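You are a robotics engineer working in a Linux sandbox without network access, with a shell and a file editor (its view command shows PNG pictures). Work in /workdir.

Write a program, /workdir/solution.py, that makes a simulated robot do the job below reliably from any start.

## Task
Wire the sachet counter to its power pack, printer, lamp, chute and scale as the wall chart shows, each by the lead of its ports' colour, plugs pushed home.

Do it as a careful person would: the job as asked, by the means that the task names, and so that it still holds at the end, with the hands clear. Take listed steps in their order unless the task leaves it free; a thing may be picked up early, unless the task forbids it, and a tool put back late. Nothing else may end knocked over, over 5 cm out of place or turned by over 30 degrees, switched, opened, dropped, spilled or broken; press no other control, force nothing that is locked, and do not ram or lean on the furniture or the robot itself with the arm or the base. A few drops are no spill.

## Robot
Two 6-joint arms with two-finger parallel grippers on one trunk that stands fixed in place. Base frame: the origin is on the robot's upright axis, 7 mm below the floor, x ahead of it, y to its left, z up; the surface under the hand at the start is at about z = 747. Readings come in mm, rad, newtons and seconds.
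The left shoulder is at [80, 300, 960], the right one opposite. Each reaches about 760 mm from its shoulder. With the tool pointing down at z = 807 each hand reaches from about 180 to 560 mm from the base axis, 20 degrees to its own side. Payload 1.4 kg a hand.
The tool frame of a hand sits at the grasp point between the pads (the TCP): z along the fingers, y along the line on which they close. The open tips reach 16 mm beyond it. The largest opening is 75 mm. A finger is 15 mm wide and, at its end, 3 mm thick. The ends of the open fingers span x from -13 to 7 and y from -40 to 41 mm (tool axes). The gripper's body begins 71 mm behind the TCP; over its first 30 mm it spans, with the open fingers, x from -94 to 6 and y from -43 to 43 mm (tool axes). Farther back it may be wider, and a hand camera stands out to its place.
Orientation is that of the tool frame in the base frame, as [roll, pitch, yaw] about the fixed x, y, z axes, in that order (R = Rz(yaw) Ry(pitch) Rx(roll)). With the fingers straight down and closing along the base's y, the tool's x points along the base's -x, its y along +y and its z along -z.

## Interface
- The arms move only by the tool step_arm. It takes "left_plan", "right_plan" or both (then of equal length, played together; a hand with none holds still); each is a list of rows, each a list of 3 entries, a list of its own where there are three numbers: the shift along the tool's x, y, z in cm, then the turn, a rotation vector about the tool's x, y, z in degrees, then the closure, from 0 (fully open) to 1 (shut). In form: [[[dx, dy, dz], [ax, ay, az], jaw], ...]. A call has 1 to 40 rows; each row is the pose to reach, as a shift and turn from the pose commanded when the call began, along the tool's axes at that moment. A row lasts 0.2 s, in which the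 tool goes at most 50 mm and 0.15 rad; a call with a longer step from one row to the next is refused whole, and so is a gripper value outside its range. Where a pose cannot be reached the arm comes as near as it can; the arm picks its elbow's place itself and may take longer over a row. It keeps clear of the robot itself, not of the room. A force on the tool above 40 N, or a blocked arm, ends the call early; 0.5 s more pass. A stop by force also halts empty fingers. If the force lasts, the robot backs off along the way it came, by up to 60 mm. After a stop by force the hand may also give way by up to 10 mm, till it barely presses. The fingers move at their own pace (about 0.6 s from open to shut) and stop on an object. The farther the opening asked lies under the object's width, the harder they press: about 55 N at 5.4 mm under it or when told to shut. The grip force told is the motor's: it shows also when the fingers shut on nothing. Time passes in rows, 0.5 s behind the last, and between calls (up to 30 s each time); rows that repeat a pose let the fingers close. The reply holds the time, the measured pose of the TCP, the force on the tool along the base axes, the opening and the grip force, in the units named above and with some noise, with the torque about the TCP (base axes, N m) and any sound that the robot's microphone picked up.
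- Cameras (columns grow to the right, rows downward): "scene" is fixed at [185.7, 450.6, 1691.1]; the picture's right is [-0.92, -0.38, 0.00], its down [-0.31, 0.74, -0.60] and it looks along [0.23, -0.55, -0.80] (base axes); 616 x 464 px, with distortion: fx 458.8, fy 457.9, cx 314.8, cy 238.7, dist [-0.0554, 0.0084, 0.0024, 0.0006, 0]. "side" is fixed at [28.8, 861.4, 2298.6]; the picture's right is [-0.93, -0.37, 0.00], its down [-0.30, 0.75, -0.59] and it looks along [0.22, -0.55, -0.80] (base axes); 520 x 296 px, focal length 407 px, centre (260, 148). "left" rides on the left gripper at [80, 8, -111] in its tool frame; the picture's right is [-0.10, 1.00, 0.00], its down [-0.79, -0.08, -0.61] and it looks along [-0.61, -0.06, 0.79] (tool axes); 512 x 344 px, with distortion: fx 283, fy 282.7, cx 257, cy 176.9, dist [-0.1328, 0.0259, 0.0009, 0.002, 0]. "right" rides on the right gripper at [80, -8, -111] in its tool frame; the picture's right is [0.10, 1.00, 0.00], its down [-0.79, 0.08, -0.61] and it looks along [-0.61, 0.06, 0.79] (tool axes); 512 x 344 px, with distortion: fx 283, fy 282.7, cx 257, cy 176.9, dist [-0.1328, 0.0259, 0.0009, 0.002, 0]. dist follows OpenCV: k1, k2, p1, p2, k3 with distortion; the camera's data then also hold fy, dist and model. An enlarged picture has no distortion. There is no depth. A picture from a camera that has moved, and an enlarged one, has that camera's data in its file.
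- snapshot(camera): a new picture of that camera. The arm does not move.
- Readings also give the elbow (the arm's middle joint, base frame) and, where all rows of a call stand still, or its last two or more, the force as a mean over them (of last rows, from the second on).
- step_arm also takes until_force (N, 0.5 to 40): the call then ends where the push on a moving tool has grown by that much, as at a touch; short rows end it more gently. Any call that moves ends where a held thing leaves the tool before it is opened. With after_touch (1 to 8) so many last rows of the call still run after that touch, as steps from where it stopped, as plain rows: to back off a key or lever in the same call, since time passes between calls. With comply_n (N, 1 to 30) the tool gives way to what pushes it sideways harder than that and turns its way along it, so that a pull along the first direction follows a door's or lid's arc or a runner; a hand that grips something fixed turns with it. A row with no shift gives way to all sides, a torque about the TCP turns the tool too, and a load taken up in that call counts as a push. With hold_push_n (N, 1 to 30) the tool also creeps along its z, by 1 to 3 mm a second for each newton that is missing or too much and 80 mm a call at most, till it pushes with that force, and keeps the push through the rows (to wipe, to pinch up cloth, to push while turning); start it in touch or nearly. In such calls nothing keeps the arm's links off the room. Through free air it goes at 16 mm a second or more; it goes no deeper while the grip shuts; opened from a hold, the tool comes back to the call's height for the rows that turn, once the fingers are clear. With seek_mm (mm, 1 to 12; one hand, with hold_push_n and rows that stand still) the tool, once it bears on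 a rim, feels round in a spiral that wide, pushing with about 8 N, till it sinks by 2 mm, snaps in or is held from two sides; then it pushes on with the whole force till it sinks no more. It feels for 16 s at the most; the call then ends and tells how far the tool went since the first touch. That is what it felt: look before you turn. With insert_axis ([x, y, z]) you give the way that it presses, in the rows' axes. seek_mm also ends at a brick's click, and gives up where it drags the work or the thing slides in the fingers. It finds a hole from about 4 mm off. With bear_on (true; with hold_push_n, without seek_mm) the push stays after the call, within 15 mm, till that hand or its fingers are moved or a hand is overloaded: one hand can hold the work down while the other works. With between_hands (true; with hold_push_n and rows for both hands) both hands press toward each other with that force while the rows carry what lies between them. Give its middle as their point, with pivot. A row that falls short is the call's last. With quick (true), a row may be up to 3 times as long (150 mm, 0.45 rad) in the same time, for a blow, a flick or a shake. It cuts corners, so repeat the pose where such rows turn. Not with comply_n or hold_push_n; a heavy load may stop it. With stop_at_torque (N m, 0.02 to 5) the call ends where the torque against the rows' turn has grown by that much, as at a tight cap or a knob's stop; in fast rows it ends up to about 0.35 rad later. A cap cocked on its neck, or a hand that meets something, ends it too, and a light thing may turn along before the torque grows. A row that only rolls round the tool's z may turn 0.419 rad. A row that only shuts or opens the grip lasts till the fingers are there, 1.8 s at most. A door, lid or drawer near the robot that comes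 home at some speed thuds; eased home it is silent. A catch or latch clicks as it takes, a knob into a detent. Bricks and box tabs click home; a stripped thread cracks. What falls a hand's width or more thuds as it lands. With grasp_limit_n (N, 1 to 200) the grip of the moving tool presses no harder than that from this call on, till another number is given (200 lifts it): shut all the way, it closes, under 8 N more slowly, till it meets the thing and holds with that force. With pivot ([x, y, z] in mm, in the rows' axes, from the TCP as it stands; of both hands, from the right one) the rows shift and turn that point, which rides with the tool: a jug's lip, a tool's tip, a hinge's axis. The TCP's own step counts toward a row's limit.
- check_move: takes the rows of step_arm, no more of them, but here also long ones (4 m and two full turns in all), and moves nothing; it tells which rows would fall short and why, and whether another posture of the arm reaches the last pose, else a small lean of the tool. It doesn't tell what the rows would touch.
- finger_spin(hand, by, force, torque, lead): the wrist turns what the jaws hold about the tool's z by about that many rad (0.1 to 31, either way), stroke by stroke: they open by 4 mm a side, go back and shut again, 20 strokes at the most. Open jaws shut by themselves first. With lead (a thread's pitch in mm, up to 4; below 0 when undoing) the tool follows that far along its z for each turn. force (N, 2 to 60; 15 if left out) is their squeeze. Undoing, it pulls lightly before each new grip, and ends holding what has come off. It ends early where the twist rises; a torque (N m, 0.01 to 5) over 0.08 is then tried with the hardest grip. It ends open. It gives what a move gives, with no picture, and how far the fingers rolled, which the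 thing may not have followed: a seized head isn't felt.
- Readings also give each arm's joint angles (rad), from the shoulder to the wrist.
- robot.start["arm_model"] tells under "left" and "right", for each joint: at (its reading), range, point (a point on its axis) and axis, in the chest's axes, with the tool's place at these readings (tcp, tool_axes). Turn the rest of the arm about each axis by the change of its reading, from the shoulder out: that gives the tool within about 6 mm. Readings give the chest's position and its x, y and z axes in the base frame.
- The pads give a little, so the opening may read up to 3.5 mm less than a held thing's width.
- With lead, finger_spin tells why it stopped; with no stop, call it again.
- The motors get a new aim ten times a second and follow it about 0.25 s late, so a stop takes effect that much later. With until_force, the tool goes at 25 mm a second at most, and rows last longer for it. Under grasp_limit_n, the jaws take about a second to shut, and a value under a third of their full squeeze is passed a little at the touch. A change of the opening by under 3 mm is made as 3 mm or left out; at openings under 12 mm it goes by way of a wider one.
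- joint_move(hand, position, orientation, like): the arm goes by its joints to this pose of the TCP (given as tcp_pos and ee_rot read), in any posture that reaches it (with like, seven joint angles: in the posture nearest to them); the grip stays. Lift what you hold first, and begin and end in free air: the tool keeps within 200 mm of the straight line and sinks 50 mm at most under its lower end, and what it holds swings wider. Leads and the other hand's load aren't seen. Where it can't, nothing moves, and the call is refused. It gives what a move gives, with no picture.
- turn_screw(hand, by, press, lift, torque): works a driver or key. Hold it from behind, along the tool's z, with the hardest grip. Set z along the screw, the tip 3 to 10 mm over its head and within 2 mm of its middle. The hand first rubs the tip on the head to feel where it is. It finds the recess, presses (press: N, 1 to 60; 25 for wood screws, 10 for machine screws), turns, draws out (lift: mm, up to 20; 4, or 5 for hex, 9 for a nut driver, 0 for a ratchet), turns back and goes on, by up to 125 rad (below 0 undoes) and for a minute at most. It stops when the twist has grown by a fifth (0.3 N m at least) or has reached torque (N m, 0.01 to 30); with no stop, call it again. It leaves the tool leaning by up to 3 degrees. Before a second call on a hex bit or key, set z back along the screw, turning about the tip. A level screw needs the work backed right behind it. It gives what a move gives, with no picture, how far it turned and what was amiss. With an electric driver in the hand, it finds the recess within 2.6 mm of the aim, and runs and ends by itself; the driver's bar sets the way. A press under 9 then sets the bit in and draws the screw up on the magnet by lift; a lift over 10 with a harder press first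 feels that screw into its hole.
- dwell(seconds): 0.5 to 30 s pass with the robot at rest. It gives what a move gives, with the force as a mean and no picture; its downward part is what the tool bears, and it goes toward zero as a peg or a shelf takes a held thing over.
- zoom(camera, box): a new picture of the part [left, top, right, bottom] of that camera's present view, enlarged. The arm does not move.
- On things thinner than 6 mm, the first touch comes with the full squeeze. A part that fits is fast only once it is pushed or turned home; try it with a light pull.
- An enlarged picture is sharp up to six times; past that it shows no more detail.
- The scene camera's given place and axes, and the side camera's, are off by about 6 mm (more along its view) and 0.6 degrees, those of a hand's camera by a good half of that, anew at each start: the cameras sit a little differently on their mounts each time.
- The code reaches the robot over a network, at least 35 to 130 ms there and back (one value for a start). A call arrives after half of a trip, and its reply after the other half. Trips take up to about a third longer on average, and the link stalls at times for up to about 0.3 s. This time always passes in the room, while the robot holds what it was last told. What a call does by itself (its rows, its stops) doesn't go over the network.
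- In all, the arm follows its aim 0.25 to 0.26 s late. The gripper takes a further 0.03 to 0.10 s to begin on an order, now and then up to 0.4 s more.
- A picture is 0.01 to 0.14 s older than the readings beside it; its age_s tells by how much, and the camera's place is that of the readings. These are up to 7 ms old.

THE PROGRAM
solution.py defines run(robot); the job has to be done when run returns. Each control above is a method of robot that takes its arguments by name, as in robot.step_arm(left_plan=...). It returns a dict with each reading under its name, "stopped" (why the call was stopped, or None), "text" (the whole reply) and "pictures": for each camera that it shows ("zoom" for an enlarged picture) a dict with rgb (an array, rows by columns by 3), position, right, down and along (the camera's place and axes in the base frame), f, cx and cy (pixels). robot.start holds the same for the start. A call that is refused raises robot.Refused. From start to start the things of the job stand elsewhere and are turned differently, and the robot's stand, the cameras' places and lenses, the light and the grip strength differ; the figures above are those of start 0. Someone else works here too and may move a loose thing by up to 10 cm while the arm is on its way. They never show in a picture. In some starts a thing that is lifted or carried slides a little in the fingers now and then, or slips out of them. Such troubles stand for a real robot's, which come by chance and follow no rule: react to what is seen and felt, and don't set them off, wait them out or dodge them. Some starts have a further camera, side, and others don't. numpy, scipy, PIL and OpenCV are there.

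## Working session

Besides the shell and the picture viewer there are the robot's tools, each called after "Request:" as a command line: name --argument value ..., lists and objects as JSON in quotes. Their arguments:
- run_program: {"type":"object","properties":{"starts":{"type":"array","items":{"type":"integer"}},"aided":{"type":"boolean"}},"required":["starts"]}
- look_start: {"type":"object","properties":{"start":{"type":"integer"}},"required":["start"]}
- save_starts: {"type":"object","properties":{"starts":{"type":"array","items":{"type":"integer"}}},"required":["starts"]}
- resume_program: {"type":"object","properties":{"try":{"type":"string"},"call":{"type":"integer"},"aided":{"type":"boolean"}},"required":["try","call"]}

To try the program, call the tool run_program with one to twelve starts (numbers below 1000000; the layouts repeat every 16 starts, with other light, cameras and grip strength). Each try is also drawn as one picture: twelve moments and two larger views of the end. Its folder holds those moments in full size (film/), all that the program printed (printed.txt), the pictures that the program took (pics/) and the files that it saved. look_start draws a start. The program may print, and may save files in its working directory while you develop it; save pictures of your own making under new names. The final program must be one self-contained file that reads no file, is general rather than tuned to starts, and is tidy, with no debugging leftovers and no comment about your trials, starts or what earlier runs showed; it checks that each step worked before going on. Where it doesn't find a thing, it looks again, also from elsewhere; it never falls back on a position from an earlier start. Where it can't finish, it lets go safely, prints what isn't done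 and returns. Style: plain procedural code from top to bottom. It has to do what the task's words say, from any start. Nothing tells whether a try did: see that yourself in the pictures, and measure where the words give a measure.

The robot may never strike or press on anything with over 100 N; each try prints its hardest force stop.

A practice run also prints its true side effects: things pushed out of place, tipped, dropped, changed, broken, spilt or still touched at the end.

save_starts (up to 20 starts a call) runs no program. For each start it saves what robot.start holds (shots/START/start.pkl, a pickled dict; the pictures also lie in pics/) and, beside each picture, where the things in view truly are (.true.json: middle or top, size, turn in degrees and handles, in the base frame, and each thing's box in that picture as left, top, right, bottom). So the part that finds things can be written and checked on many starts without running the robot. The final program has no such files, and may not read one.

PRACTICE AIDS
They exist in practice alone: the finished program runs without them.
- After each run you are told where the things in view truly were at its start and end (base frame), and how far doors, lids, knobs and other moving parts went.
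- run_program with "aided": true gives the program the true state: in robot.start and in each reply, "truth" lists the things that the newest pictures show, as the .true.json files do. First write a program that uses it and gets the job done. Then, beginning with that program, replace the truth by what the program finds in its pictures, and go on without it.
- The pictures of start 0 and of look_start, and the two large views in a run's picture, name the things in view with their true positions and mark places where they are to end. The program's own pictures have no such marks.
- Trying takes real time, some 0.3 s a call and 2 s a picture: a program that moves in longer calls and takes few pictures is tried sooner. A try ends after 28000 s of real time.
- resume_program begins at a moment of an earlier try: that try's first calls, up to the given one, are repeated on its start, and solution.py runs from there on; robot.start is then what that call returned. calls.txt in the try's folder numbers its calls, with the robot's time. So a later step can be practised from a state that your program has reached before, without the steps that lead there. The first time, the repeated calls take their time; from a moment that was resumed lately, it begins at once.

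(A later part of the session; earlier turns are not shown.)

```bash
cd /workdir; cat src/a_base.py
```

```text
"""Wires the sachet counter to its five devices, each by the lead of its ports' colour.

Lengths are in mm. Most poses are given in the bench frame: its origin is the counter's middle
port, x points into the devices, y to the left and z up. The joint readings are some degrees
off, so both arms are first calibrated against the port plates, and every grasp and every
insertion is then guided by the hand's own camera.
"""
import itertools

import cv2
import numpy as np
from scipy.interpolate import NearestNDInterpolator
from scipy.ndimage import uniform_filter
from scipy.optimize import least_squares
from scipy.sparse.csgraph import dijkstra
from scipy.spatial import cKDTree
from scipy.spatial.distance import cdist
from scipy.spatial.transform import Rotation
from scipy.special import ndtr

# The robot.
SIDE = {"left": 1.0, "right": -1.0}
UPPER_ARM, FOREARM, WRIST_LINK, FOREARM_BEND = 264.0, 252.24, 74.0, 0.24017
WRIST = np.array([-44.0, 0.0, -166.3])
JOINT_MIN = np.array([-2.583, -1.535, 0.45, -1.535, 0.035, -2.059])
JOINT_MAX = np.array([3.019, 2.059, 3.054, 1.535, 3.106, 2.059])
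FRICTION = np.array([0.0045, 0.013, 0.011, 0.012, 0.009, 0.008])  # lag of each joint, rad
STIFFNESS = np.array([80.0, 80.0, 80.0, 10.0, 10.0, 10.0]) * 1000  # of each joint, N mm / rad
GIVE = np.array([0.15, 0.07, 0.07, 0.02, 0.02, 0.02])  # the share of that bending which the readings miss
STRAIN = 0.42  # a joint that stays farther from its aim counts as blocked, rad
OPEN, EMPTY = 75.0, 0.6
FINGER_TIP = (6.0, 1.85, 15.6)  # x, y beyond the pad, z
FINGER = [(16, -5, 3), (-3, -26, 8), (-30, -58, 20), (-50, -94, 28), (-65, -94, 28)]  # z, x, thickness
TRUNK_FRONT, TRUNK_MIDDLE, TRUNK_HALF = 156.0, 821.0, 37.0  # the shelf that carries the arms
WIDE = (40, 0, 472, 290)

# The devices.
COLOURS = ["black", "white", "yellow", "red", "blue"]  # the chart's order, left to right on the counter
DEVICES = ["power pack", "printer", "lamp", "chute", "scale"]
PORT_PITCH = 50.0
PLATE = 14.35  # half the side of a port's plate
HOLE = {"black": (3.7, 3.7, 3.7), "white": (7.0, 3.15, 0.3), "yellow": (2.6, 2.6, 2.6),
        "red": (2.6, 2.6, 2.6), "blue": (6.8, 5.0, 0.3)}  # half width, half height, corner radius
HUE = {"yellow": 47, "red": 2, "blue": 222}
TABLE = -40.0
WEIGHTS = (-40.0, 42.0)  # the check weights stand beyond this x, and this far left of the power pack's port
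MAP_CORNER = np.array([-310.0, -540.0])

# The plugs, in a frame at the middle of the body with x towards the pin.
BODY, BOOT, RADIUS, CORNER, BOOT_RADII = 14.0, 10.0, 6.5, 2.0, (2.8, 4.1)
PIN_SECTION = {"black": (2.75, 2.75, 2.75), "white": (6.1, 2.25, 0.3), "yellow": (1.75, 1.75, 1.75),
               "red": (1.75, 1.75, 1.75), "blue": (5.9, 4.1, 0.3)}
PIN = {"black": 10.0, "white": 9.0, "yellow": 14.0, "red": 14.0, "blue": 13.0}
WIDTH = {"black": 13.0, "white": 17.0, "yellow": 13.0, "red": 13.0, "blue": 17.0}
CONTRAST = {"black": 1.0, "white": 0.32, "yellow": 1.1, "red": 1.0, "blue": 0.8}  # against the table, as a log ratio
CORD = 2.0  # radius
LEAD = 425.0  # from plug to plug
HANG = 190.0  # the length over which a plugged cord comes down to the table
STEP = 5.0
SPRING, SET, PLUG_DRAG = 6000.0, 0.7, 13.0  # a cord's stiffness, the share of its bends that stays, a plug's friction
LEAN = 42.0  # the hand's pitch for plugging in: less, and it meets the counter; more, the table
TIPS = np.array([2.0, 0.0, 14.0])
KNUCKLE = np.array([-92.0, 0.0, -71.0])  # the part of the hand that comes nearest to the counter
LIFT = 62.0
TIP = 1.15  # how far a flat plug that stands on its edge is rolled, rad
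SPRING_BACK = 20  # how far the cord rolls it back, degrees
MOVES = 60  # at most
PUSHES = [(5, 0), (9, 0), (13, 0), (17, 0), (20, 0), (20, 0.045), (20, -0.045), (21, 0), (22, 0), (27, 0)]  # N, lean in rad
OUT_AFTER_SNAP, OUT_AFTER_POP = 5.0, 1.8  # how far out a plug that is home may seem; less once some plug was heard to come out
SKEWS = (0, 12, -12, 24, -24)  # how far the hand may be turned from a plug, which the closing fingers bring into line
TILTS = [(0, 0), (15, 0), (-15, 0), (30, 0), (0, 12), (0, -12), (0, 22), (0, -22), (20, 22), (20, -22)]  # pitch, roll

# The calibration vector: the bench's yaw and place, each port's y and, for each hand, six
# joint offsets, the turn of its camera and the play of its first joint.
PORT_Y = 4
HAND_AT = {"left": 14, "right": 24}
PRIOR = np.r_[0.5, [200.0] * 3, [0.01] * 5, [4.0] * 5, ([0.04] * 6 + [0.004] * 3 + [0.002]) * 2]

# What is known about this run:
#   robot, reply            the robot and its last readings
#   cal, doubt, found       the calibration, its covariance, and the ports whose places are known
#   lens, given mount       for each hand, its camera's data and its place as told; mount: as measured
#   aim, opening, stopped   for each hand, what was last commanded; the hands that did not get there
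#   trail, slack            how far the joints trail their aims; where the first one stands in its play
#   plugged, snapped        the ports that hold a plug; those where it was heard to snap, with a tolerance
#   snaps, suspect          the snaps heard in this push; the ports to look at since a plug was heard to come out
#   on edge, sighted        the ports whose flat plugs stand on edge; the plugs last seen from close by
#   tried, surveys, idle    the moves tried; the count of surveys, and of the last ones that gave no move
#   edge, spots, handy      the table's front edge; places for a plug, and how well each hand gets at them
S = {}


class Trouble(Exception):
    """A step did not work."""


# ---------------------------------------------------------------- geometry

def turn(axis, angle):
    c, s = np.cos(angle), np.sin(angle)
    return np.array({"x": [[1, 0, 0], [0, c, -s], [0, s, c]],
                     "y": [[c, 0, s], [0, 1, 0], [-s, 0, c]],
                     "z": [[c, -s, 0], [s, c, 0], [0, 0, 1]]}[axis])


def pose(rotation, place):
    T = np.eye(4)
    T[:3, :3], T[:3, 3] = rotation, place
    return T


def inv(T):
    return pose(T[:3, :3].T, -T[:3, :3].T @ T[:3, 3])


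def apply(T, points):
    return np.asarray(points) @ T[:3, :3].T + T[:3, 3]


def nudge(T, step):
    """T turned about its own origin by step[:3] and shifted by step[3:]."""
    return pose(cv2.Rodrigues(np.array(step[:3], float))[0] @ T[:3, :3], T[:3, 3] + step[3:])


def gap(T, start):
    """The nudge that takes start to T."""
    return np.r_[Rotation.from_matrix(T[:3, :3] @ start[:3, :3].T).as_rotvec(), T[:3, 3] - start[:3, 3]]


def shifted(T, x=0.0, y=0.0, z=0.0):
    return pose(T[:3, :3], T[:3, 3] + [x, y, z])


def tool(heading, pitch, place):
    """A tool pose; pitch is the forward lean of the fingers from straight down. Degrees."""
    return pose(turn("z", np.radians(heading)) @ turn("y", np.pi - np.radians(pitch)), place)


def wrap(degrees):
    return (degrees + 180) % 360 - 180


def bearing(vectors):
    return np.degrees(np.arctan2(vectors[..., 1], vectors[..., 0]))


def box_distance(y, z, half_y, half_z, radius):
    u, v = np.abs(y) - half_y + radius, np.abs(z) - half_z + radius
    return np.hypot(np.maximum(u, 0), np.maximum(v, 0)) + np.minimum(np.maximum(u, v), 0) - radius


# ---------------------------------------------------------------- the arms

def forward(hand, q):
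    s = SIDE[hand]
    swing = turn("z", -s * q[0])
    angles = np.array([q[1], q[1] + q[2] - FOREARM_BEND, q[1] + q[2] + q[3]])
    links = np.array([UPPER_ARM, FOREARM, WRIST_LINK])
    wrist = swing @ [20 + links @ np.sin(angles), 0, links @ np.cos(angles)]
    R = swing @ turn("y", angles[2]) @ turn("x", -s * (q[4] - np.pi / 2)) @ turn("z", -s * q[5])
    return pose(R, wrist + [60, 300 * s, 960] - R @ WRIST)


def inverse(hand, T):
    """The joint angles for a base-frame pose; beyond the reach, the elbow comes out straight."""
    s = SIDE[hand]
    wrist = apply(T, WRIST) - [60, 300 * s, 960]
    swing = np.arctan2(wrist[1], wrist[0])
    R = turn("z", -swing) @ T[:3, :3]
    lean = np.arctan2(R[0, 2], R[2, 2]) % (2 * np.pi)
    x = np.hypot(wrist[0], wrist[1]) - 20 - WRIST_LINK * np.sin(lean)
    z = wrist[2] - WRIST_LINK * np.cos(lean)
    bend = np.arccos(np.clip((x * x + z * z - UPPER_ARM ** 2 - FOREARM ** 2) / (2 * UPPER_ARM * FOREARM), -1, 1))
    upper = np.arctan2(x, z) - np.arctan2(FOREARM * np.sin(bend), UPPER_ARM + FOREARM * np.cos(bend))
    return np.array([-s * swing, upper, bend + FOREARM_BEND, lean - upper - bend - FOREARM_BEND,
                     np.pi / 2 + s * np.arcsin(R[1, 2]), -s * np.arctan2(R[1, 0], R[1, 1])])


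def joint_room(q):
    return min((q - JOINT_MIN).min(), (JOINT_MAX - q).min())


def read_pose(hand):
    reply = S["reply"]
    return pose(Rotation.from_euler("xyz", reply[hand + "_ee_rot"]).as_matrix(), reply[hand + "_tcp_pos"])


def read_joints(hand):
    return inverse(hand, read_pose(hand))


def bench_in_base(cal):
    return pose(turn("z", cal[0]), cal[1:4])


def sag(q):
    """How far the arm's own weight bends it beyond the readings."""
    upper, fore, lean = q[1], q[1] + q[2] - FOREARM_BEND, q[1] + q[2] + q[3]
    wrist = np.sin(lean) * (1 + np.sin(q[4])) / 2 - 0.2 * np.cos(lean)
    elbow = 0.3 * wrist + np.sin(fore)
    return np.array([0, 0.0055 * (elbow + 1.5 * np.sin(upper)), 0.0055 * elbow, 0.008 * wrist, 0, 0])


def true_pose(hand, q, cal=None, slack=0.0):
    """Where the tool is in the bench frame when the joints read q."""
    cal = S["cal"] if cal is None else cal
    own = cal[HAND_AT[hand]:]
    q = q + own[:6] + sag(q)
    q[0] -= own[9] * slack
    return inv(bench_in_base(cal)) @ forward(hand, q)


def joints_for(hand, T):
    """The readings at which the tool is at the bench-frame pose T."""
    q = inverse(hand, bench_in_base(S["cal"]) @ T) - S["cal"][HAND_AT[hand]:][:6]
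    return q - sag(q)


def slopes(hand, q, point):
    """How the tool turns, and how a point of it moves, with each joint."""
    offset = pose(np.eye(3), point)
    T = true_pose(hand, q) @ offset
    return np.array([gap(true_pose(hand, q + 1e-5 * step) @ offset, T) / 1e-5 for step in np.eye(6)]).T


def here(hand):
    q = read_joints(hand)
    lag = S["aim"][hand] - q
    return true_pose(hand, q - GIVE * (lag - np.clip(lag, -FRICTION, FRICTION)), slack=S["slack"][hand])


def camera_mount(hand, cal=None):
    """The camera in the tool frame."""
    own = (S["cal"] if cal is None else cal)[HAND_AT[hand]:]
    R, tip = cv2.Rodrigues(own[6:9].copy())[0], np.array([FINGER_TIP[0], 0, FINGER_TIP[2]])
    return pose(R, tip - R @ tip) @ S["mount"][hand]


def take_reply(reply):
    before = {hand: read_joints(hand)[0] for hand in SIDE}
    S["reply"] = reply
    S["snaps"] += "snap" in reply["text"]
    if "pop" in reply["text"]:
        S["snapped"], S["suspect"] = dict.fromkeys(S["snapped"], OUT_AFTER_POP), list(S["plugged"])
    for hand in SIDE:
        moved = read_joints(hand)[0] - before[hand]
        S["slack"][hand] = np.clip(S["slack"][hand] + moved / 0.003, -1, 1)
    dev_reply(reply)  # DEV


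def rows_for(hand, path):
    start, rows, spin = inv(forward(hand, S["aim"][hand])), [], np.zeros(3)
    for q in path:
        step = gap(start @ forward(hand, q), np.eye(4))
        spin = step[:3] if step[:3] @ spin > -1 else step[:3] * (1 - 2 * np.pi / np.linalg.norm(step[:3]))
        rows.append([list(step[3:] / 10), list(np.degrees(spin)), 1 - S["opening"][hand] / OPEN])
    return rows


def play(hand, path):
    """Sends the arm through a list of joint aims; tells whether it went through them all."""
    for first in range(0, len(path), 20):
        part = path[first:first + 20]
        reply = S["robot"].step_arm(**{hand + "_plan": rows_for(hand, part)})
        S["aim"][hand] = part[-1]
        take_reply(reply)
        if S["reply"]["stopped"] or "out of reach" in S["reply"]["text"]:
            S["aim"][hand] = read_joints(hand)
            S["stopped"].add(hand)
            return False
    return True


def go(hand, path):
    if min(joint_room(q) for q in path) < -0.01 or not play(hand, path):
        raise Trouble("the %s arm did not get through" % hand)


def between(hand, q0, q1, mm=25.0, rad=0.11):
    """Rows from q0 to q1, straight in the joints."""
    count = 1
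    while True:
        path = [q0 + (q1 - q0) * k / count for k in range(count + 1)]
        poses = [forward(hand, q) for q in path]
        steps = np.array([gap(b, a) for a, b in zip(poses, poses[1:])])
        excess = max(np.linalg.norm(steps[:, 3:], axis=1).max() / mm, np.linalg.norm(steps[:, :3], axis=1).max() / rad)
        if excess <= 1:
            return path[1:]
        count = int(count * excess) + 1


def straight(hand, start, goal, mm=25.0, rad=0.11):
    """Rows along a straight line between two bench-frame poses."""
    step = gap(goal, start)
    count = int(max(np.linalg.norm(step[3:]) / mm, np.linalg.norm(step[:3]) / rad)) + 1
    return [joints_for(hand, nudge(start, step * k / count)) for k in range(1, count + 1)]


def glide(hand, goal, mm=25.0):
    go(hand, straight(hand, true_pose(hand, S["aim"][hand]), goal, mm))


def steer(hand, goal, point):
    """One move of a point of the tool to a nearby pose.

    A joint sticks until its aim is well ahead and then jumps, so each one either stays or makes
    at least that jump. How far the joints trail their aims is learnt on the way.
    """
    q, offset, weight = read_joints(hand), pose(np.eye(3), point), np.array([45, 45, 45, 1, 1, 1])
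    J, miss = weight[:, None] * slopes(hand, q, point), weight * gap(goal @ offset, here(hand) @ offset)
    scatter = (0.25 * FRICTION * np.linalg.norm(J, axis=0)) ** 2
    options = []
    for moving in list(itertools.product((0, 1), repeat=6))[1:]:
        step = np.linalg.lstsq(J * moving, miss, rcond=None)[0]
        options.append(np.sign(step) * np.maximum(np.abs(step), 0.7 * FRICTION) * moving)
    step = min(options, key=lambda step: np.sum((J @ step - miss) ** 2) + scatter @ (step != 0))
    sides, trail = ((step > 0).astype(int), np.arange(6)), S["trail"][hand]
    aim = q + step + np.sign(step) * trail[sides]
    go(hand, between(hand, S["aim"][hand], aim, max(4.0, np.linalg.norm(miss[3:]) / 5)))
    lag = np.clip((aim - read_joints(hand)) * np.sign(step), 0.3 * FRICTION, 2.2 * FRICTION)
    dev_print("    steer", (step * 1000).round(), ((read_joints(hand) - q) * 1000).round(), gap(here(hand) @ offset, goal @ offset) * [57, 57, 57, 1, 1, 1])  # DEV
    return sides, (lag - trail[sides]) * (step != 0)


def settle(hand, goal, point, within, tries=5):
    """Brings a point of the tool to its place in a nearby pose, in free air."""
    for _ in range(tries):
        if np.linalg.norm((apply(goal, point) - apply(here(hand), point)) / within) < 1:
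            break
        sides, surprise = steer(hand, goal, point)
        S["trail"][hand][sides] += 0.3 * surprise


def press(hand, T, point, force, rows=2):
    """Strains the joints so that the tool keeps the pose T while a point of it presses with a force, in N."""
    q = joints_for(hand, T)
    strain = (1 + GIVE) * (slopes(hand, q, point)[3:].T @ force) / STIFFNESS
    aim = q + strain * STRAIN / max(STRAIN, np.abs(strain).max())
    return play(hand, between(hand, S["aim"][hand], aim, 18.0) + [aim] * rows)


def press_harder(hand, force):
    """Lets the robot itself raise the push towards the devices, beyond what strained joints may give."""
    forwards = true_pose(hand, S["aim"][hand])[0, :3]
    rows = rows_for(hand, [S["aim"][hand]] * 15)
    take_reply(S["robot"].step_arm(**{hand + "_plan": rows}, hold_push_n=force, insert_axis=list(forwards)))
    if S["reply"]["stopped"]:
        S["aim"][hand] = read_joints(hand)
    S["stopped"].add(hand)


def felt_push(hand):
    return -(turn("z", -S["cal"][0]) @ S["reply"][hand + "_wrist_force"])[0]


def set_fingers(hand, opening):
    S["opening"][hand] = opening
    play(hand, [S["aim"][hand]] * 2)
    return S["reply"][hand + "_width"]
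```

```bash
cd /workdir; cat src/c_plan.py; cat src/dev.py | head -80
```

```text
# ---------------------------------------------------------------- moving about

def hand_points(hand, opening):
    """Balls (x, y, z, radius) in the tool frame that outline the hand, its camera and its wrist."""
    balls = [[x, s * (opening / 2 + thick), z, 0] for z, front, thick in FINGER for x in (front, 6.5) for s in (-1, 1)]
    balls += [[x, y, z, 0] for x in (-94, 6.5) for y in (-44, 44) for z in (-70, -100)]
    return np.array(balls + [[87, 8 * SIDE[hand], -120, 18], [*WRIST, 36]])


def arm_balls(hand, q, opening):
    """The middles, in the base frame, and the radii of balls that outline the hand, the wrist's motors and the elbow."""
    balls, T = hand_points(hand, opening), forward(hand, q)
    link = turn("z", -SIDE[hand] * q[0]) @ turn("y", q[1] + q[2] + q[3])
    motors = apply(T, WRIST) + np.array([[-62, 0, 0], [0, 0, -WRIST_LINK]]) @ link.T
    elbow = turn("z", -SIDE[hand] * q[0]) @ [20 + UPPER_ARM * np.sin(q[1]), 0, UPPER_ARM * np.cos(q[1])] + [60, 300 * SIDE[hand], 960]
    return np.vstack([apply(T, balls[:, :3]), motors, elbow]), np.append(balls[:, 3], [36, 42, 50])


def to_trunk(points, radius):
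    shelf = np.maximum(points[:, 0] - TRUNK_FRONT, np.abs(points[:, 2] - TRUNK_MIDDLE) - TRUNK_HALF)
    shoulder = np.maximum(np.hypot(points[:, 0] - 60, np.abs(points[:, 1]) - 300) - 46, points[:, 2] - 1000)
    return (np.minimum(shelf, shoulder) - radius).min()


def clearance(hand, q, opening):
    """The least distance of the hand and wrist from the room and from the trunk, which the robot avoids by its readings."""
    points, radius = arm_balls(hand, q + S["cal"][HAND_AT[hand]:][:6], opening)
    x, y, z = apply(inv(bench_in_base(S["cal"])), points).T
    ports = [port_place(port)[1] for port in S["found"]]
    room = min((np.maximum(-x, z - 220) - radius).min(), to_trunk(points, radius), to_trunk(*arm_balls(hand, q, opening)) - 5)
    room = min(room, (z - TABLE - radius)[radius > 0].min())
    if len(ports) == 10:
        weights = np.max([WEIGHTS[0] - x, max(ports) + WEIGHTS[1] - y, z - TABLE - 70], axis=0)
        room = min(room, (weights - radius).min(), (y - min(ports) + 175 - radius).min())
    return room


def room_at(hand, T, opening):
    """The clearance at a pose, in mm; the room left to the joints' ends counts at 200 mm a radian."""
    q = joints_for(hand, T)
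    room = 200 * joint_room(q)
    return room if room < 0 else min(room, clearance(hand, q, opening))


def lowest(hand, T):
    balls = hand_points(hand, 20.0)
    return (apply(T, balls[:, :3])[:, 2] - balls[:, 3]).min()


def distance_to(T, opening, points):
    """How far bench-frame points stay from the fingers, and from the gap between them, at the pose T."""
    x, y, z = apply(inv(T), points).T
    depth, front, thick = np.array(FINGER[::-1]).T
    sides = [x - 6.5, 0.67 * (np.interp(z, depth, front) - x), np.abs(y) - opening / 2 - np.interp(z, depth, thick), z - 16]
    return np.max(sides, axis=0)


def allowed(hand, path):
    """Asks the robot whether the arm would get through these joint aims."""
    rows = rows_for(hand, path[::-1 - len(path) // 40][::-1])
    text = S["robot"].check_move(**{hand + "_plan": rows})["text"]
    dev_check(hand, path, text)  # DEV
    return "fall short" not in text


def find_way(hand, q0, q1, tether):
    """Rows from q0 to q1 that keep the hand clear, above the plugs and within a cord's reach, or None."""
    start, goal, opening = true_pose(hand, q0), true_pose(hand, q1), max(S["opening"][hand], 17.0)

    def margins(q):
        T = true_pose(hand, q)
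        slack = tether[1] - np.linalg.norm(T[:3, 3] - tether[0]) if tether else 0
        return np.array([200 * joint_room(q) - 4, clearance(hand, q, opening) - 15, lowest(hand, T) - 20, slack])

    need = np.minimum(0, np.minimum(margins(q0), margins(q1))) - 2
    swept = between(hand, q0, q1, 22.0, 0.1)
    shares = np.arange(1, len(swept) + 1) / len(swept)
    bows = [0, 0, 0], None, [0, 0, 35], [-35, 0, 0], [-35, 0, 35], [35, 0, 0], [-70, 0, 35], [0, 0, 80], [70, 0, 0], [35, 0, 130]
    for least, bow in itertools.product((need, np.minimum(need, [0, -12, 0, 0])), bows):
        path = swept
        if bow is not None:
            places = [start[:3, 3] * (1 - t) + goal[:3, 3] * t + np.sin(np.pi * t) * np.array(bow) for t in shares]
            path = [joints_for(hand, pose(true_pose(hand, q)[:3, :3], place)) for q, place in zip(swept, places)]
        if all((margins(q) > least).all() for q in path) and allowed(hand, path):
            return [q for a, b in zip([q0] + path, path) for q in between(hand, a, b, 35.0, 0.14)]
    return None


def travel(hand, goal, tether=None):
    path = find_way(hand, S["aim"][hand], joints_for(hand, goal), tether)
    if path is None:
        raise Trouble("no clear way for the %s arm" % hand)
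    go(hand, path + path[-1:])


def best_pose(hand, poses, need=8):
    """The first of these poses that leaves the arm enough room, or else the roomiest."""
    return max(poses, key=lambda T: min(need, room_at(hand, T, S["opening"][hand])))


def park_joints(hand):
    return inverse(hand, tool(0, 25, [270, 345 * SIDE[hand], 1060]))


def reset_aim(hand):
    """Commands the parked pose outright, since a stop leaves the command at a place that is not told."""
    parked = forward(hand, park_joints(hand))
    take_reply(S["robot"].joint_move(hand=hand, position=list(parked[:3, 3]),
                                     orientation=list(Rotation.from_matrix(parked[:3, :3]).as_euler("xyz"))))
    S["aim"][hand] = park_joints(hand)
    S["stopped"].discard(hand)


def is_parked(hand):
    return np.abs(S["aim"][hand] - park_joints(hand)).max() < 0.05


def park(hand):
    """Takes an arm out of the way. Where no way is found, the robot picks its own."""
    if not is_parked(hand):
        path = find_way(hand, S["aim"][hand], park_joints(hand), None)
        if path:
            go(hand, path + path[-1:])
    if hand in S["stopped"] or not is_parked(hand):
        reset_aim(hand)


def make_way_for(hand):
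    """Parks the other arm, and this one too if it has been stopped."""
    for arm in SIDE:
        if arm != hand or arm in S["stopped"]:
            park(arm)


def get_ready(robot):
    """Draws both arms back from the work and calibrates them."""
    S.clear()
    S.update(robot=robot, reply=robot.start, found=list(range(5)), doubt=np.diag(PRIOR ** 2), cal=np.zeros(len(PRIOR)),
             plugged=[], snapped={}, suspect=[], snaps=0, surveys=0, idle=0, tried=[], sighted=[], stopped=set(),
             edge=np.array([0, 0, np.inf]), slack=dict.fromkeys(SIDE, 0.0), opening=dict.fromkeys(SIDE, OPEN))
    S["cal"][PORT_Y:PORT_Y + 5] = PORT_PITCH * np.arange(2, -3, -1)
    S["lens"] = {hand: robot.start["pictures"][hand] for hand in SIDE}
    S["given mount"] = {hand: inv(read_pose(hand)) @ given_camera(S["lens"][hand]) for hand in SIDE}
    S["mount"] = dict(S["given mount"])
    S["on edge"] = set()
    S["trail"] = {hand: 0.85 * np.array([FRICTION, FRICTION]) for hand in SIDE}
    S["aim"] = {hand: read_joints(hand) for hand in SIDE}
    for hand in SIDE:
        start = read_pose(hand)
        back = inverse(hand, shifted(start, x=min(0, 290 - start[0, 3]), z=np.clip(980 - start[2, 3], -10, 80)))
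        play(hand, between(hand, S["aim"][hand], back) + between(hand, back, park_joints(hand)))
        reset_aim(hand)
    for hand in SIDE:
        calibrate_mount(hand)
        calibrate_arm(hand)
        park(hand)
    find_missing_ports()
    dev_print("cal", S["cal"][:14], np.degrees(S["cal"][14:24]), np.degrees(S["cal"][24:]))  # DEV


import pickle, time, os
np.set_printoptions(precision=2, suppress=True, linewidth=200, legacy="1.25")
DEV = {"n": 0, "log": None}
def dev_print(*a):
    if DEV["log"] is None: DEV["log"] = open("log.txt", "a")
    print("[%s|%d]" % (S["reply"].get("t"), DEV["n"]), *[round(float(x), 2) if isinstance(x, (float, np.floating)) else x for x in a], file=DEV["log"], flush=True)
def dev_state():
    return {k: v for k, v in S.items() if k not in ("robot", "lens", "map")}
def dev_reply(r):
    DEV["n"] += 1
    extra = [l for l in r["text"].split("\n") if not l.startswith(("left_", "right_", "t:", "chest", "left joints", "right joints", "stops so far", "hardest"))]
    if extra: dev_print("   >>", extra)
    with open("replies.pkl", "ab") as f: pickle.dump((DEV["n"], dict(S["aim"]), {k: v for k, v in r.items() if k not in ("pictures", "text")}), f)
def dev_picture(hand, picture):
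    DEV["n"] += 1
    if not os.path.exists("lens.pkl"): pickle.dump(S["lens"], open("lens.pkl", "wb"))
    st = dev_state(); st["reply"] = {k: v for k, v in S["reply"].items() if k not in ("pictures", "text")}
    with open("shots.pkl", "ab") as f: pickle.dump((DEV["n"], hand, {k: v for k, v in picture.items() if k != "rgb"}, st), f)
def dev_truth(colour, near=None):
    ts = [t for t in S["reply"].get("truth") or [] if t["name"] == colour + " plug"]
    out = []
    for t in ts:
        heading = t["yaw"] + 90 - np.degrees(S["cal"][0])
        p = apply(inv(bench_in_base(S["cal"])), t["centre"]) - (PIN[colour] - BOOT) / 2 * np.array([np.cos(np.radians(heading)), np.sin(np.radians(heading)), 0])
        out.append(np.r_[p, wrap(heading), t["tilt"]])
    if near is not None and out: return min(out, key=lambda o: np.linalg.norm(o[:2] - near[:2]))
    return out
def dev_save(name, rgb):
    os.makedirs("dbg", exist_ok=True)
    cv2.imwrite("dbg/%04d_%s.jpg" % (DEV["n"], name), np.clip(rgb, 0, 255).astype(np.uint8)[:, :, ::-1], [cv2.IMWRITE_JPEG_QUALITY, 92])
def dev_map_image(views, clouds, plugs=(), lines=(), marks=()):
    grid = map_grid(); a = np.zeros(grid.shape); best = np.zeros(grid.shape[:2])
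    for view in views:
        shade, ground, seen, _ = top_view(view, grid)
        w = np.minimum(cv2.distanceTransform(np.uint8(seen), cv2.DIST_L2, 3), 30) / np.linalg.norm(grid - view["camera"][:3, 3], axis=2) ** 2
        a[w > best] = np.clip(120 * np.exp(shade - ground), 0, 255)[w > best]; best = np.maximum(best, w)
    b = np.ascontiguousarray(np.full(a.shape, 110.0) * (best > 0)[..., None]); a = np.ascontiguousarray(a)
    px = lambda p: np.round(np.asarray(p)[..., :2] - MAP_CORNER).astype(np.int32)
    for c, rgb in zip(COLOURS, [(0, 0, 0), (255, 255, 255), (255, 220, 0), (255, 0, 0), (0, 60, 255)]):
        for p in px(clouds[c]): b[max(p[1] - 1, 0):p[1] + 1, max(p[0] - 1, 0):p[0] + 1] = rgb
    for line in lines: cv2.polylines(b, [px(line)], False, (0, 255, 255), 1)
    shape = [[-16, 11, 0], [16, 11, 0], [30, 0, 0], [16, -11, 0], [-16, -11, 0]]
    for p in plugs: cv2.polylines(a, [px(apply(p, shape))], True, (0, 255, 0), 1)
    for p in marks: cv2.polylines(a, [px(apply(p, 0.7 * np.array(shape)))], True, (255, 0, 255), 2)
    return [np.ascontiguousarray(i.transpose(1, 0, 2)[::-1, ::-1]).astype(np.uint8) for i in (a, b)]
def dev_resume(robot, folder, n):
    with open("/workdir/runs/%s/shots.pkl" % folder, "rb") as f:
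        while True:
            k, hand, pic, st = pickle.load(f)
            if k > n: break
    assert k == n + 1
    S.clear(); S.update(st); S["robot"] = robot; S["reply"] = robot.start; DEV["n"] = n
    if isinstance(S["snapped"], set): S["snapped"] = dict.fromkeys(S["snapped"], 5.0)
    S["lens"] = pickle.load(open("/workdir/runs/%s/lens.pkl" % folder, "rb"))
def dev_overlay(view, colour, plugs):
    im = view["image"]; im = np.clip(255 * (im / np.percentile(im, 99)) ** 0.7, 0, 255).astype(np.uint8).copy()
    for plug, rgb in zip(plugs, [(0, 255, 0), (255, 0, 255)]):
        for p in project(view, view["camera"], apply(plug, plug_edges(colour, apply(inv(plug), view["camera"][:3, 3])).mean(0))):
            cv2.circle(im, tuple(int(round(x * 16)) for x in p), 16, rgb, -1, cv2.LINE_AA, 4)
    return im[::-1, ::-1].copy()
def dev_fit(views, colour, guess, plug, match):
    dev_print("  fit", colour, gap(inv(guess) @ plug, np.eye(4)) * [57.3, 57.3, 57.3, 1, 1, 1], match)
    dev_save("fit", np.hstack([dev_overlay(v, colour, [plug]) for v in views]))
def dev_check(hand, path, text):
    DEV["n"] += 1
    if "fall short" in text or DEV["n"] < 14: dev_print("   check", text[:200], [int(clearance(hand, q, 17)) for q in path])
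def dev_move(views, clouds, ends, move):
    marks = [] if move is None else [move["thing"]] + ([move["target"]] if move["target"] is not None else [])
    if move: dev_print("MOVE", move["hand"], move["colour"], move["port"], "behind", move["behind"], [np.r_[m[:2, 3], heading_of(m)].round() for m in marks], "grip", np.round(move["grip"][:3, 2], 1), round(move["cost"]), "s%d" % move["skew"] if move.get("skew") else "")
    DEV["map"] = np.hstack(dev_map_image(views, clouds, [e["plug"] for e in ends if e["plug"] is not None], [e["line"] for e in ends], marks + ([lying(*move["landed"])] if move and move["behind"] else [])))
    dev_save("map", DEV["map"])

import builtins
def print(*a, **k):
    first = a[0] if a and isinstance(a[0], str) else ""
    if first == "Setback:": DEV["setbacks"] = DEV.get("setbacks", 0) + 1
    elif not first.startswith("Not done") and "plugs are home" not in first: builtins.print(*a, **k)
def dev_end(home):
    builtins.print("home", len(home), "plugged", len(S["plugged"]), "setbacks", DEV.get("setbacks", 0))
```

```bash
cd /workdir; cat src/d_see.py; cat t71.py
```

```text
# ---------------------------------------------------------------- finding the plugs

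def lying(x, y, heading, radius=RADIUS):
    """The pose of a plug, or of a piece of cord, that lies on the table."""
    return pose(turn("z", np.radians(heading)), [x, y, TABLE + radius])


def heading_of(plug):
    return bearing(plug[:2, 0])


def seat(port):
    """The pose of a plug that is home in this port."""
    return pose(np.eye(3), port_place(port) - [BODY, 0, 0])


def cord_start(port):
    """Where the cord leaves a plug that is home in this port."""
    return port_place(port) - [2 * BODY + BOOT, 0, 0]


def ring(x, half_y, half_z, radius):
    angles = np.radians(np.arange(5, 360, 10))
    c, s = np.cos(angles), np.sin(angles)
    return np.c_[0 * c + x, (half_y - radius) * np.sign(c) + radius * c, (half_z - radius) * np.sign(s) + radius * s]


def plug_solids(colour):
    """The body, the boot and the pin of a plug, each as its rear ring followed by its front ring."""
    half, (thin, thick) = WIDTH[colour] / 2, BOOT_RADII
    section = (half, RADIUS, RADIUS if half == RADIUS else CORNER)
    return [np.r_[ring(-BODY, *section), ring(BODY, *section)],
            np.r_[ring(-BODY - BOOT, thin, thin, thin), ring(-BODY, thick, thick, thick)],
            np.r_[ring(BODY, *PIN_SECTION[colour]), ring(BODY + PIN[colour] - 1, *PIN_SECTION[colour])]]


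def map_grid():
    x, y = np.meshgrid(np.arange(MAP_CORNER[0], -3), np.arange(MAP_CORNER[1], -MAP_CORNER[1]))
    return np.dstack([x, y, 0 * x + TABLE + 5])


def to_edge(points):
    """How far points lie inside the table's slanting front edge."""
    return S["edge"][2] - np.asarray(points)[..., :2] @ S["edge"][:2]


def top_view(view, grid):
    """A view as seen from above: its log ratio to the bare table nearby, what is seen and what is bare."""
    pixels, eye = project(view, view["camera"], grid), view["camera"][:3, 3]
    share = (eye[2] + S["cal"][3] - TRUNK_MIDDLE - TRUNK_HALF) / (eye[2] - grid[0, 0, 2])
    past_trunk = apply(bench_in_base(S["cal"]), eye + max(share, 0.0) * (grid - eye))[..., 0] > TRUNK_FRONT + 5
    seen = (sample(view["free"], pixels) > 0.99) & past_trunk & (to_edge(grid) > 6)
    if seen.sum() < 2000:
        raise Trouble("the %s camera does not see the table" % view["hand"])
    shade = np.log(sample(cv2.GaussianBlur(view["image"], (0, 0), 0.7), pixels) + 4)
    shade = (shade - np.median(shade[seen], axis=0)) * seen[..., None]
    grey = shade.mean(2)
    level = cv2.medianBlur(np.uint8(np.clip(128 + 100 * grey, 0, 255)), 61) / 100 - 1.28
    bare = np.uint8(seen & (np.ptp(cv2.blur(shade, (3, 3)), axis=2) < 0.1) & (np.abs(grey - level) < 0.1) & (level > -0.7))
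    bare = cv2.morphologyEx(cv2.medianBlur(bare, 3), cv2.MORPH_OPEN, disc(4))
    weight = np.float32(bare * (np.abs(grey - level) < 0.06))
    ground = cv2.GaussianBlur(shade * weight[..., None], (0, 0), 14) / (cv2.GaussianBlur(weight, (0, 0), 14) + 1e-4)[..., None]
    return shade, ground, seen, bare


def find_edge(views):
    """Fits a line to where the bare table ends at the front left."""
    grid = map_grid()
    _, _, seen, bare = (np.sum(part, axis=0) for part in zip(*[top_view(view, grid) for view in views]))
    left, lines = (grid[..., 1] > 2 * PORT_PITCH) & (seen > 0), []
    for angle in np.radians(np.arange(0, 60, 0.5)):
        normal = np.array([-np.cos(angle), np.sin(angle)])
        votes = np.bincount(np.int32(grid[left][:, :2] @ normal), bare[left] / seen[left] - 0.5)
        step = np.correlate(np.pad(votes, 25), np.repeat([1, -1], 25))
        lines.append((step.max(), *normal, np.argmax(step)))
    S["edge"] = np.array(max(lines)[1:])
    dev_print("edge", max(lines))  # DEV


def raised(points, eye, colour):
    """Moves points of the top view up their lines of sight, to where a plugged cord hangs."""
    ports = [port_place(port)[:2] for port in ports_of(colour)]
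    true = points
    for _ in range(3 * bool(ports)):
        out = np.clip((cdist(true[:, :2], ports).min(1) - 2 * BODY - BOOT) / HANG, 0, 1)
        true = points + (eye - points) * (-points[:, 2] * (1 - out) ** 3 * (1 + 3 * out) / (eye[2] - points[:, 2]))[:, None]
    return true


def solid_parts(mask, sure):
    """The patches of a mask that hold enough sure points."""
    labels = cv2.connectedComponents(np.uint8(mask))[1]
    return mask & (np.bincount(labels.ravel(), sure.ravel())[labels] > 30)


def map_sheet(view, grid):
    """How much each point of a top view looks like each lead, where the leads are, and how well it is seen."""
    shade, ground, seen, _ = top_view(view, grid)
    seated = [apply(seat(port), solid) for port in S["plugged"] for solid in plug_solids(COLOURS[port % 5])[:2]]
    weights = (grid[..., 0] > WEIGHTS[0]) & (grid[..., 1] > port_place(5)[1] + WEIGHTS[1])
    loose = seen & ~weights & (sample(cover(view, view["camera"], seated, 3), project(view, view["camera"], grid)) == 0)
    grey = shade.mean(2)
    dark = cv2.morphologyEx(np.where(seen, grey, -3), cv2.MORPH_CLOSE, disc(14)) - grey
    ridge, light = (grey - cv2.morphologyEx(np.where(seen, grey, 3), cv2.MORPH_OPEN, disc(size)) for size in (4, 16))
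    r, g, b = rgb = np.moveaxis(shade - ground, -1, 0)
    layers = {"black": np.minimum(-rgb.max(0), dark + 0.1), "white": np.minimum(rgb.min(0), light) + np.minimum(0.6 * ridge, 0.09),
              "yellow": np.minimum(r, g) - b, "red": r - np.maximum(g, b), "blue": b - (r + 2 * g) / 3}
    redder = layers["red"] > layers["yellow"]
    layers.update(red=layers["red"] * redder, yellow=layers["yellow"] * ~redder)
    layers = {colour: np.float32(layer / CONTRAST[colour] * loose) for colour, layer in layers.items()}
    masks = {colour: (layer > np.maximum(0.4, 0.5 * cv2.dilate(layer, disc(3)))) & (grid[..., 0] < -9) for colour, layer in layers.items()}
    masks["black"] &= layers["black"] > 0.7
    masks["white"] &= (ridge > 0.08) | (layers["white"] > 0.75)
    masks = {colour: solid_parts(mask, layers[colour] > (1.0 if colour == "black" else 0.45)) for colour, mask in masks.items()}
    inner = np.minimum(cv2.distanceTransform(np.uint8(seen), cv2.DIST_L2, 3), 30)
    return layers, masks, inner / np.linalg.norm(grid - view["camera"][:3, 3], axis=2) ** 2


def make_map(views):
    """For each colour, how much each square mm of the table looks like that lead, and the lead's points."""
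    grid, layers, clouds = map_grid(), {}, {}
    sheets, masks, worths = zip(*[map_sheet(view, grid) for view in views])
    best = np.max(worths, axis=0)
    for colour in COLOURS:
        layers[colour] = np.max([sheet[colour] * (worth == best) for sheet, worth in zip(sheets, worths)], axis=0)
        points = np.concatenate([raised(grid[mask[colour] & (worth > 0.8 * best)], view["camera"][:3, 3], colour)
                                 for view, mask, worth in zip(views, masks, worths)])
        clouds[colour] = np.unique(np.round(points / 2) * 2, axis=0)
    return layers, clouds


def trace(cloud, start, end=None):
    """The middle line of a lead in steps of STEP mm, from start to end, or as far as it is seen."""
    points = np.r_[[start], np.unique(cloud[:, :2], axis=0), [start if end is None else end]]
    spans = cdist(points, points)
    cost, before = dijkstra(np.where(spans < 200, 0.1 + spans + spans ** 2 / 3, 0), indices=0, return_predecessors=True)
    before, followed = np.maximum(before, 0), np.zeros(len(points))
    for point in np.argsort(cost):
        span = spans[point, before[point]]
        followed[point] = followed[before[point]] + min(span, 10 - span)
    chain = [np.argmax(followed) if end is None else len(points) - 1]
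    while chain[0]:
        chain.insert(0, before[chain[0]])
    near = np.exp(-(spans[chain] / 6) ** 2)
    line = near @ points / near.sum(1, keepdims=True)
    run = np.r_[0, np.cumsum(np.linalg.norm(np.diff(line, axis=0), axis=1))]
    return np.array([np.interp(np.arange(0, run[-1] + 1, STEP), run, part) for part in line.T]).T


def cord_at(cloud, place, heading):
    """The pose of the piece of cord nearest to place that points about along heading, or None."""
    for _ in range(3):
        points = cloud[np.linalg.norm(cloud[:, :2] - place, axis=1) < 12, :2]
        if len(points) < 8:
            return None
        place = points.mean(0)
    spreads, axes = np.linalg.eigh(np.cov(points.T))
    if spreads[0] > 2.6 ** 2 or spreads[1] < 5.5 ** 2:
        return None
    return lying(*place, heading + wrap(2 * (bearing(axes[:, 1]) - heading)) / 2, CORD)


def plug_pattern(colour, heading):
    """Weights that add up to 1 over a plug with its cord and bare table around it. A pin may pass for white."""
    x, y = np.meshgrid(np.arange(-40, 41), np.arange(-40, 41))
    along, across, _ = np.moveaxis(np.dstack([x, y, 0 * x]) @ turn("z", np.radians(heading)), -1, 0)
    distance = box_distance(along, across, BODY, WIDTH[colour] / 2, 1)
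    clear = (np.abs(along) > BODY + (11 if colour == "white" else 4)) & (np.abs(along) < BODY + 24)
    body = np.clip(-distance - 0.5, 0, 1)
    around = np.clip(3 - np.abs(distance - 4), 0, 1) * ((along > -BODY) | (np.abs(across) > 6))
    cord = np.clip(2.5 - np.abs(across), 0, 1) * clear * (along < 0)
    ahead = (np.abs(across) < 9) * clear * (along > 0)
    return np.float32(0.8 * body / body.sum() + 0.2 * cord / cord.sum() - 0.6 * around / around.sum() - 0.7 * ahead / ahead.sum())


def find_plugs(layers, clouds, colour):
    """The plugs of this colour on the map, the clearest first."""
    layer = np.pad(layers[colour], 52)
    bulk, found = cv2.blur(layer, (11, 11)), []
    patterns = [plug_pattern(colour, heading) for heading in range(0, 360, 5)]
    for _ in range(10):
        row, column = np.unravel_index(np.argmax(bulk), bulk.shape)
        if bulk[row, column] < 0.5:
            break
        part = layer[row - 50:row + 51, column - 50:column + 51] / bulk[row, column]
        part = np.clip(3 * part - (1.5 if colour == "black" else 1.0), 0, 1)
        scores = np.array([cv2.matchTemplate(part, pattern, cv2.TM_CCORR) for pattern in patterns])
        step, dy, dx = np.unravel_index(np.argmax(scores), scores.shape)
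        found.append((scores.max(), lying(*(np.array([column + dx, row + dy]) - 62 + MAP_CORNER), 5 * step)))
        cv2.circle(bulk, (int(column), int(row)), 14, 0, -1)
    plugs = []
    for score, plug in sorted(found, key=lambda entry: -entry[0]):
        if all(np.linalg.norm(plug[:2, 3] - other[:2, 3]) > 16 for other in plugs) and score > 0.5: dev_print("  plug", colour, plug[:2, 3], round(heading_of(plug)), score)  # DEV
        on_lead = np.sum(cdist(clouds[colour][:, :2], [plug[:2, 3]]) < 16) > 30
        if score > (0.71 if on_lead else 0.85) and all(np.linalg.norm(plug[:2, 3] - other[:2, 3]) > 26 for other in plugs):
            plugs.append(plug)
    return plugs


def plug_edges(colour, eye):
    """The edges of a plug that show from eye (in the plug's frame), as short pieces."""
    pieces = []
    for part, solid in enumerate(plug_solids(colour)):
        rear, front = np.split(solid, 2)
        facing = np.sum(np.cross(np.roll(rear, -1, 0) - rear, front - rear) * (eye - rear), axis=1) > 0
        lines = [np.stack([rear, np.roll(rear, -1, 0)], 1)[facing | (eye[0] < rear[0, 0])],
                 np.stack([front, np.roll(front, -1, 0)], 1)[facing | (eye[0] > front[0, 0])],
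                 np.stack([rear, front], 1)[facing != np.roll(facing, 1)]]
        for a, b in np.concatenate(lines):
            points = np.linspace(a, b, 2 + int(np.linalg.norm(b - a) / 1.5))
            pieces += [(part, *pair) for pair in zip(points, points[1:])]
    parts, starts, ends = map(np.array, zip(*pieces))
    rays = starts[:, None] + np.arange(1, 45)[:, None] * eye / np.linalg.norm(eye)
    inside = box_distance(rays[..., 1], rays[..., 2], WIDTH[colour] / 2, RADIUS, RADIUS) < 0
    shown = (parts == 0) | ~(inside & (np.abs(rays[..., 0]) < BODY)).any(1)
    return np.stack([starts, ends])[:, shown]


def edge_field(image):
    """The strength and the doubled direction of the edges in a picture, whatever their contrast."""
    dy, dx = np.gradient(cv2.GaussianBlur(np.log(image + 15), (0, 0), 1.6), axis=(0, 1))
    energy = (dx * dx + dy * dy).sum(2)
    scale = cv2.GaussianBlur(energy, (0, 0), 4) + 4 * np.median(energy) + 1e-5
    return np.dstack([(dx * dx - dy * dy).sum(2), 2 * (dx * dy).sum(2)]) / scale[..., None]


def fit_plug(view, colour, guess, spread):
    """Fits the plug's edges to a view, and tells how well they match.

    spread is how far off the guess may be: roll, pitch and yaw in degrees, then x, y and z,
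    all along the plug's own axes.
    """
    spread = np.r_[np.radians(spread[:3]), spread[3:]]
    field, random = edge_field(view["image"]), np.random.default_rng(0)
    samples, plug = 1.3 * random.normal(size=(3000, 6)), guess
    for blur in (0.9, 0.7, 0.5, 0.4, 0.3, 0.2, 0.2, 0.12, 0.12):
        turns = Rotation.from_rotvec(samples[:, :3] * spread[:3]).as_matrix()
        eye = apply(inv(plug), view["camera"][:3, 3])
        edges = plug_edges(colour, eye)[:, None] @ turns.transpose(0, 2, 1) + (samples[:, 3:] * spread[3:])[:, None]
        starts, ends = project(view, inv(guess) @ view["camera"], edges)
        sigma = blur * view["f"] / np.linalg.norm(eye)
        found = sample(cv2.GaussianBlur(field, (0, 0), sigma), (starts + ends) / 2) * np.hypot(1, sigma / 1.5)
        u, v = np.moveaxis(ends - starts, -1, 0)
        length = np.hypot(u, v) + 1e-6
        match = (((v * v - u * u) * found[..., 0] - 2 * u * v * found[..., 1]) / length).sum(1) / length.sum(1)
        order = np.argsort((samples ** 2).sum(1) / 2 - 30 * match)
        best = samples[order[:40]]
        plug = guess @ nudge(np.eye(4), best[0] * spread)
        samples = np.r_[best, np.repeat(best, 25, 0) + random.normal(size=(1000, 40)) @ (best - best.mean(0)) / 10]
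    dev_fit([view], colour, guess, plug, match[order[0]])  # DEV
    return plug, match[order[0]]


exec(open('off.py').read())
import re
from multiprocessing import Pool
QUIET[0]=True
def dev_fit(*a): pass
def work(f):
    lines=open(f'runs/{f}/log.txt').read().split('\n'); sh={s[0]:s for s in shots(f)}; out=[]; colour=None
    for i,l in enumerate(lines):
        m=re.search(r'MOVE \w+ (\w+)',l)
        if m: colour=m[1]; first=True
        if ' shut ' in l: along=float(l.split()[-1])
        if '  held' in l and first:
            first=False
            n=int(l.split('|')[1].split(']')[0]); s=sh[n]; v=load(s); hand=s[1]
            depth=None
            for j in range(i+1,len(lines)):
                if '  held' in lines[j] or 'MOVE' in lines[j]: break
                if 'snap' in lines[j]: depth=float(re.search(r'push \d+ \[ *(\S+)',lines[j+1])[1])-PIN[colour] if 'push' in lines[j+1] else 0; break
            nominal=here(hand)@inv(plugging_grip())@pose(np.eye(3),[along,0,0])
            sp=np.array([1.5,3,0.8,1,0.5,1.5])
            a=fit_plug(v,colour,nominal,sp); b=fit_plug(v,colour,nominal,2*sp); c=fit_plug(v,colour,nominal@pose(np.eye(3),[8,0,0]),[1.5,3,0.8,3,0.5,1.5])
            g=lambda p:(gap(inv(nominal)@p,np.eye(4))*[57,57,57,1,1,1])[[1,3,5]]
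            out.append((f,n,colour,depth,[(m,g(p)) for p,m in (a,b,c)]))
    return out
fs=[os.path.basename(d) for d in sorted(glob.glob('runs/048_*')+glob.glob('runs/041_*'))]+['057_start4004','058_start215','060_start3005','061_start43']
with Pool(2) as P: R=sum(P.map(work,fs),[])
pickle.dump(R,open('cache/held.pkl','wb'))
print(len(R),'first-try failures',sum(r[3] is None for r in R))
for f,n,c,d,F in R:
    if d is None or F[2][0]>F[0][0]+0.08: print(f[4:],n,c,d and round(d,1),*['%.2f %s'%(m,g.round(1)) for m,g in F])
```

```bash
cd /workdir; grep -E "held|touch|push|pull|TROUBLE|MOVE|shut|port " runs/061_start43/log.txt | cut -c1-170 | tail -60
```

```text
[800.0|698] MOVE right blue 4 behind 0 [array([ -78., -162.,   45.]), array([-150.,  -85.,   40.])] grip [ 0.5  0.  -0.9] 43 
[820.5|708]   shut 12.1 2.96
[863.6|751] MOVE right blue 4 behind 0 [array([-161.,  -83.,   -5.])] grip [ 0.7  0.  -0.7] 9 
[887.0|767]   shut 16.1 2.22
[892.0|772]   held [ 0.62 -5.98  0.7   4.48  0.25  2.1 ] 16.1
[892.0|773]   port 4 [-0.27 -0.18 -0.92] {2: 0.96, 3: 0.71, 7: 0.94}
[899.0|778]   touch [0.28 1.76 0.24]
[901.0|779]   push 5 [0.89 0.04 0.78] [-8.02 -1.3   0.5 ] [0.64 0.69 0.65]
[902.7|780]   push 9 [0.68 0.48 0.96] [-9.21 -0.88  0.1 ] [0.67 0.83 0.41]
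[904.5|781]   push 13 [0.63 0.31 1.22] [-14.32  -1.52  -0.3 ] [0.64 0.69 0.22]
[907.9|784]   held [ 1.72 -1.82  0.43  5.11  0.28  0.65] 16.1
[907.9|785]   port 4 [-0.52  0.96 -0.09] {2: 0.97, 4: 0.92, 7: 0.94}
[913.9|790]   touch [0.51 2.83 0.7 ]
[915.9|791]   push 5 [1.64 1.48 1.27] [-6.71 -0.72  0.5 ] [0.11 0.47 0.79]
[917.7|792]   push 9 [1.26 1.85 1.83] [-10.62  -1.87   0.6 ] [-0.08  0.73  0.86]
[919.5|793]   push 13 [1.38 1.67 1.85] [-12.22  -1.85   0.2 ] [-0.09  0.7   0.83]
[923.0|796]   held [ 0.51  0.02 -0.04  8.84  0.04 -1.01] 16.1
[923.0|797]   port 4 [-0.27  0.68  0.28] {2: 0.97, 4: 0.92, 7: 0.94}
[930.5|803]   touch [ 1.61  0.89 -0.  ]
[932.5|804]   push 5 [4.56 0.35 2.5 ] [-6.51 -0.82 -0.4 ] [-0.08 -0.36  0.23]
[934.3|805]   push 9 [ 4.67 -0.18  2.6 ] [-13.11  -0.74   0.7 ] [-0.23  0.04  0.1 ]
[936.1|806]   push 13 [ 4.74 -0.46  2.56] [-16.82  -1.49   0.  ] [-0.22  0.01 -0.05]
[937.9|807]   push 17 [ 4.76 -0.46  2.28] [-22.23  -2.02   1.4 ] [-0.3  -0.06 -0.11]
[939.7|808]   push 20 [ 4.77 -0.46  2.52] [-20.72  -1.84  -1.  ] [-0.27  0.06 -0.18]
[941.3|809]   push 20 [ 5.97 -1.99  2.75] [-23.71  -0.3    2.6 ] [-0.57 -1.25 -0.56]
[942.9|810]   push 20 [ 4.49 -0.56  1.92] [-21.93  -2.23   0.2 ] [-1.05  2.22 -0.03]
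[944.4|811]   push 21 [ 6.21 -1.63  2.61] [-26.59   0.63   4.3 ] [-0.96  1.11 -0.48]
[949.0|813]   pull 4 [-19.53  -5.22 -19.62]
[950.2|815]   held [-1.56 -3.42 -0.56  8.37  0.3   0.58] 16.1
[950.2|816]   port 4 [-0.37  0.75  0.05] {2: 0.97, 4: 0.93, 7: 0.95}
[954.7|819]   touch [ 0.72  1.27 -0.64]
[956.7|820]   push 5 [4.61 0.78 3.06] [-6.91 -0.51  0.6 ] [-0.11 -0.19 -0.02]
[958.7|821]   push 9 [4.55 0.45 2.82] [-9.83 -2.68  0.1 ] [-0.61  0.17  0.18]
[960.5|822]   push 13 [4.72 0.37 3.09] [-15.92  -1.7    0.2 ] [-0.66  0.15  0.28]
[962.3|823]   push 17 [ 4.56 -0.03  2.96] [-19.43  -2.26   0.1 ] [-0.74  0.09  0.28]
[964.0|824]   push 20 [ 4.72 -0.22  2.5 ] [-24.73  -1.89   2.4 ] [-0.71  0.11  0.31]
[965.6|825]   push 20 [ 5.7  -0.54  3.07] [-24.33  -2.     5.3 ] [-0.51 -0.69  0.35]
[967.2|826]   push 20 [ 4.52 -0.33  2.16] [-21.82  -1.83   0.5 ] [-0.52  2.67  0.75]
[968.8|827]   push 21 [ 6.35 -1.81  2.85] [-24.81  -0.59   4.8 ] [-0.84  1.67  0.4 ]
[973.5|829]   pull 4 [-21.75  -3.09 -19.09]
[974.8|831]   held [-0.08  1.06 -0.51  9.6   0.4  -1.03] 16.1
[974.8|832]   port 4 [-0.31  0.71 -0.08] {2: 0.96, 4: 0.92, 7: 0.93}
[979.3|835]   touch [1.97 0.85 1.25]
[981.3|836]   push 5 [5.42 0.74 4.21] [-6.12 -1.32  0.6 ] [-0.1  -0.3   0.36]
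[983.0|837]   push 9 [5.71 0.5  4.23] [-9.62 -1.78  1.6 ] [-0.34  0.04  0.11]
[984.8|838]   push 13 [5.67 0.05 4.21] [-17.23  -2.28   1.  ] [-0.49  0.12 -0.03]
[986.6|839]   push 17 [ 5.52 -0.26  4.35] [-20.72  -1.54   1.3 ] [-0.48  0.04 -0.07]
[988.4|840]   push 20 [ 5.64 -0.57  4.18] [-23.22  -1.81   1.1 ] [-0.5   0.11 -0.24]
[990.0|841]   push 20 [ 7.03 -1.65  4.99] [-25.7    0.12   2.6 ] [-0.52 -0.87 -0.45]
[991.6|842]   push 20 [ 5.47 -0.55  3.64] [-23.12  -1.31   0.4 ] [-0.62  2.56 -0.12]
[993.2|843]   push 21 [ 7.05 -1.77  4.13] [-25.2    0.32   4.1 ] [-0.58  1.34 -0.43]
[997.8|845]   pull 4 [-20.49  -3.06 -17.99]
[999.0|846] TROUBLE the blue plug does not go in
[1021.8|874] MOVE right blue 4 behind 0 [array([ -63., -104.,  -40.]), array([ -90., -210.,  -80.])] grip [ 0.3  0.4 -0.9] 38 
[1035.7|880] TROUBLE no room to take the blue lead
```

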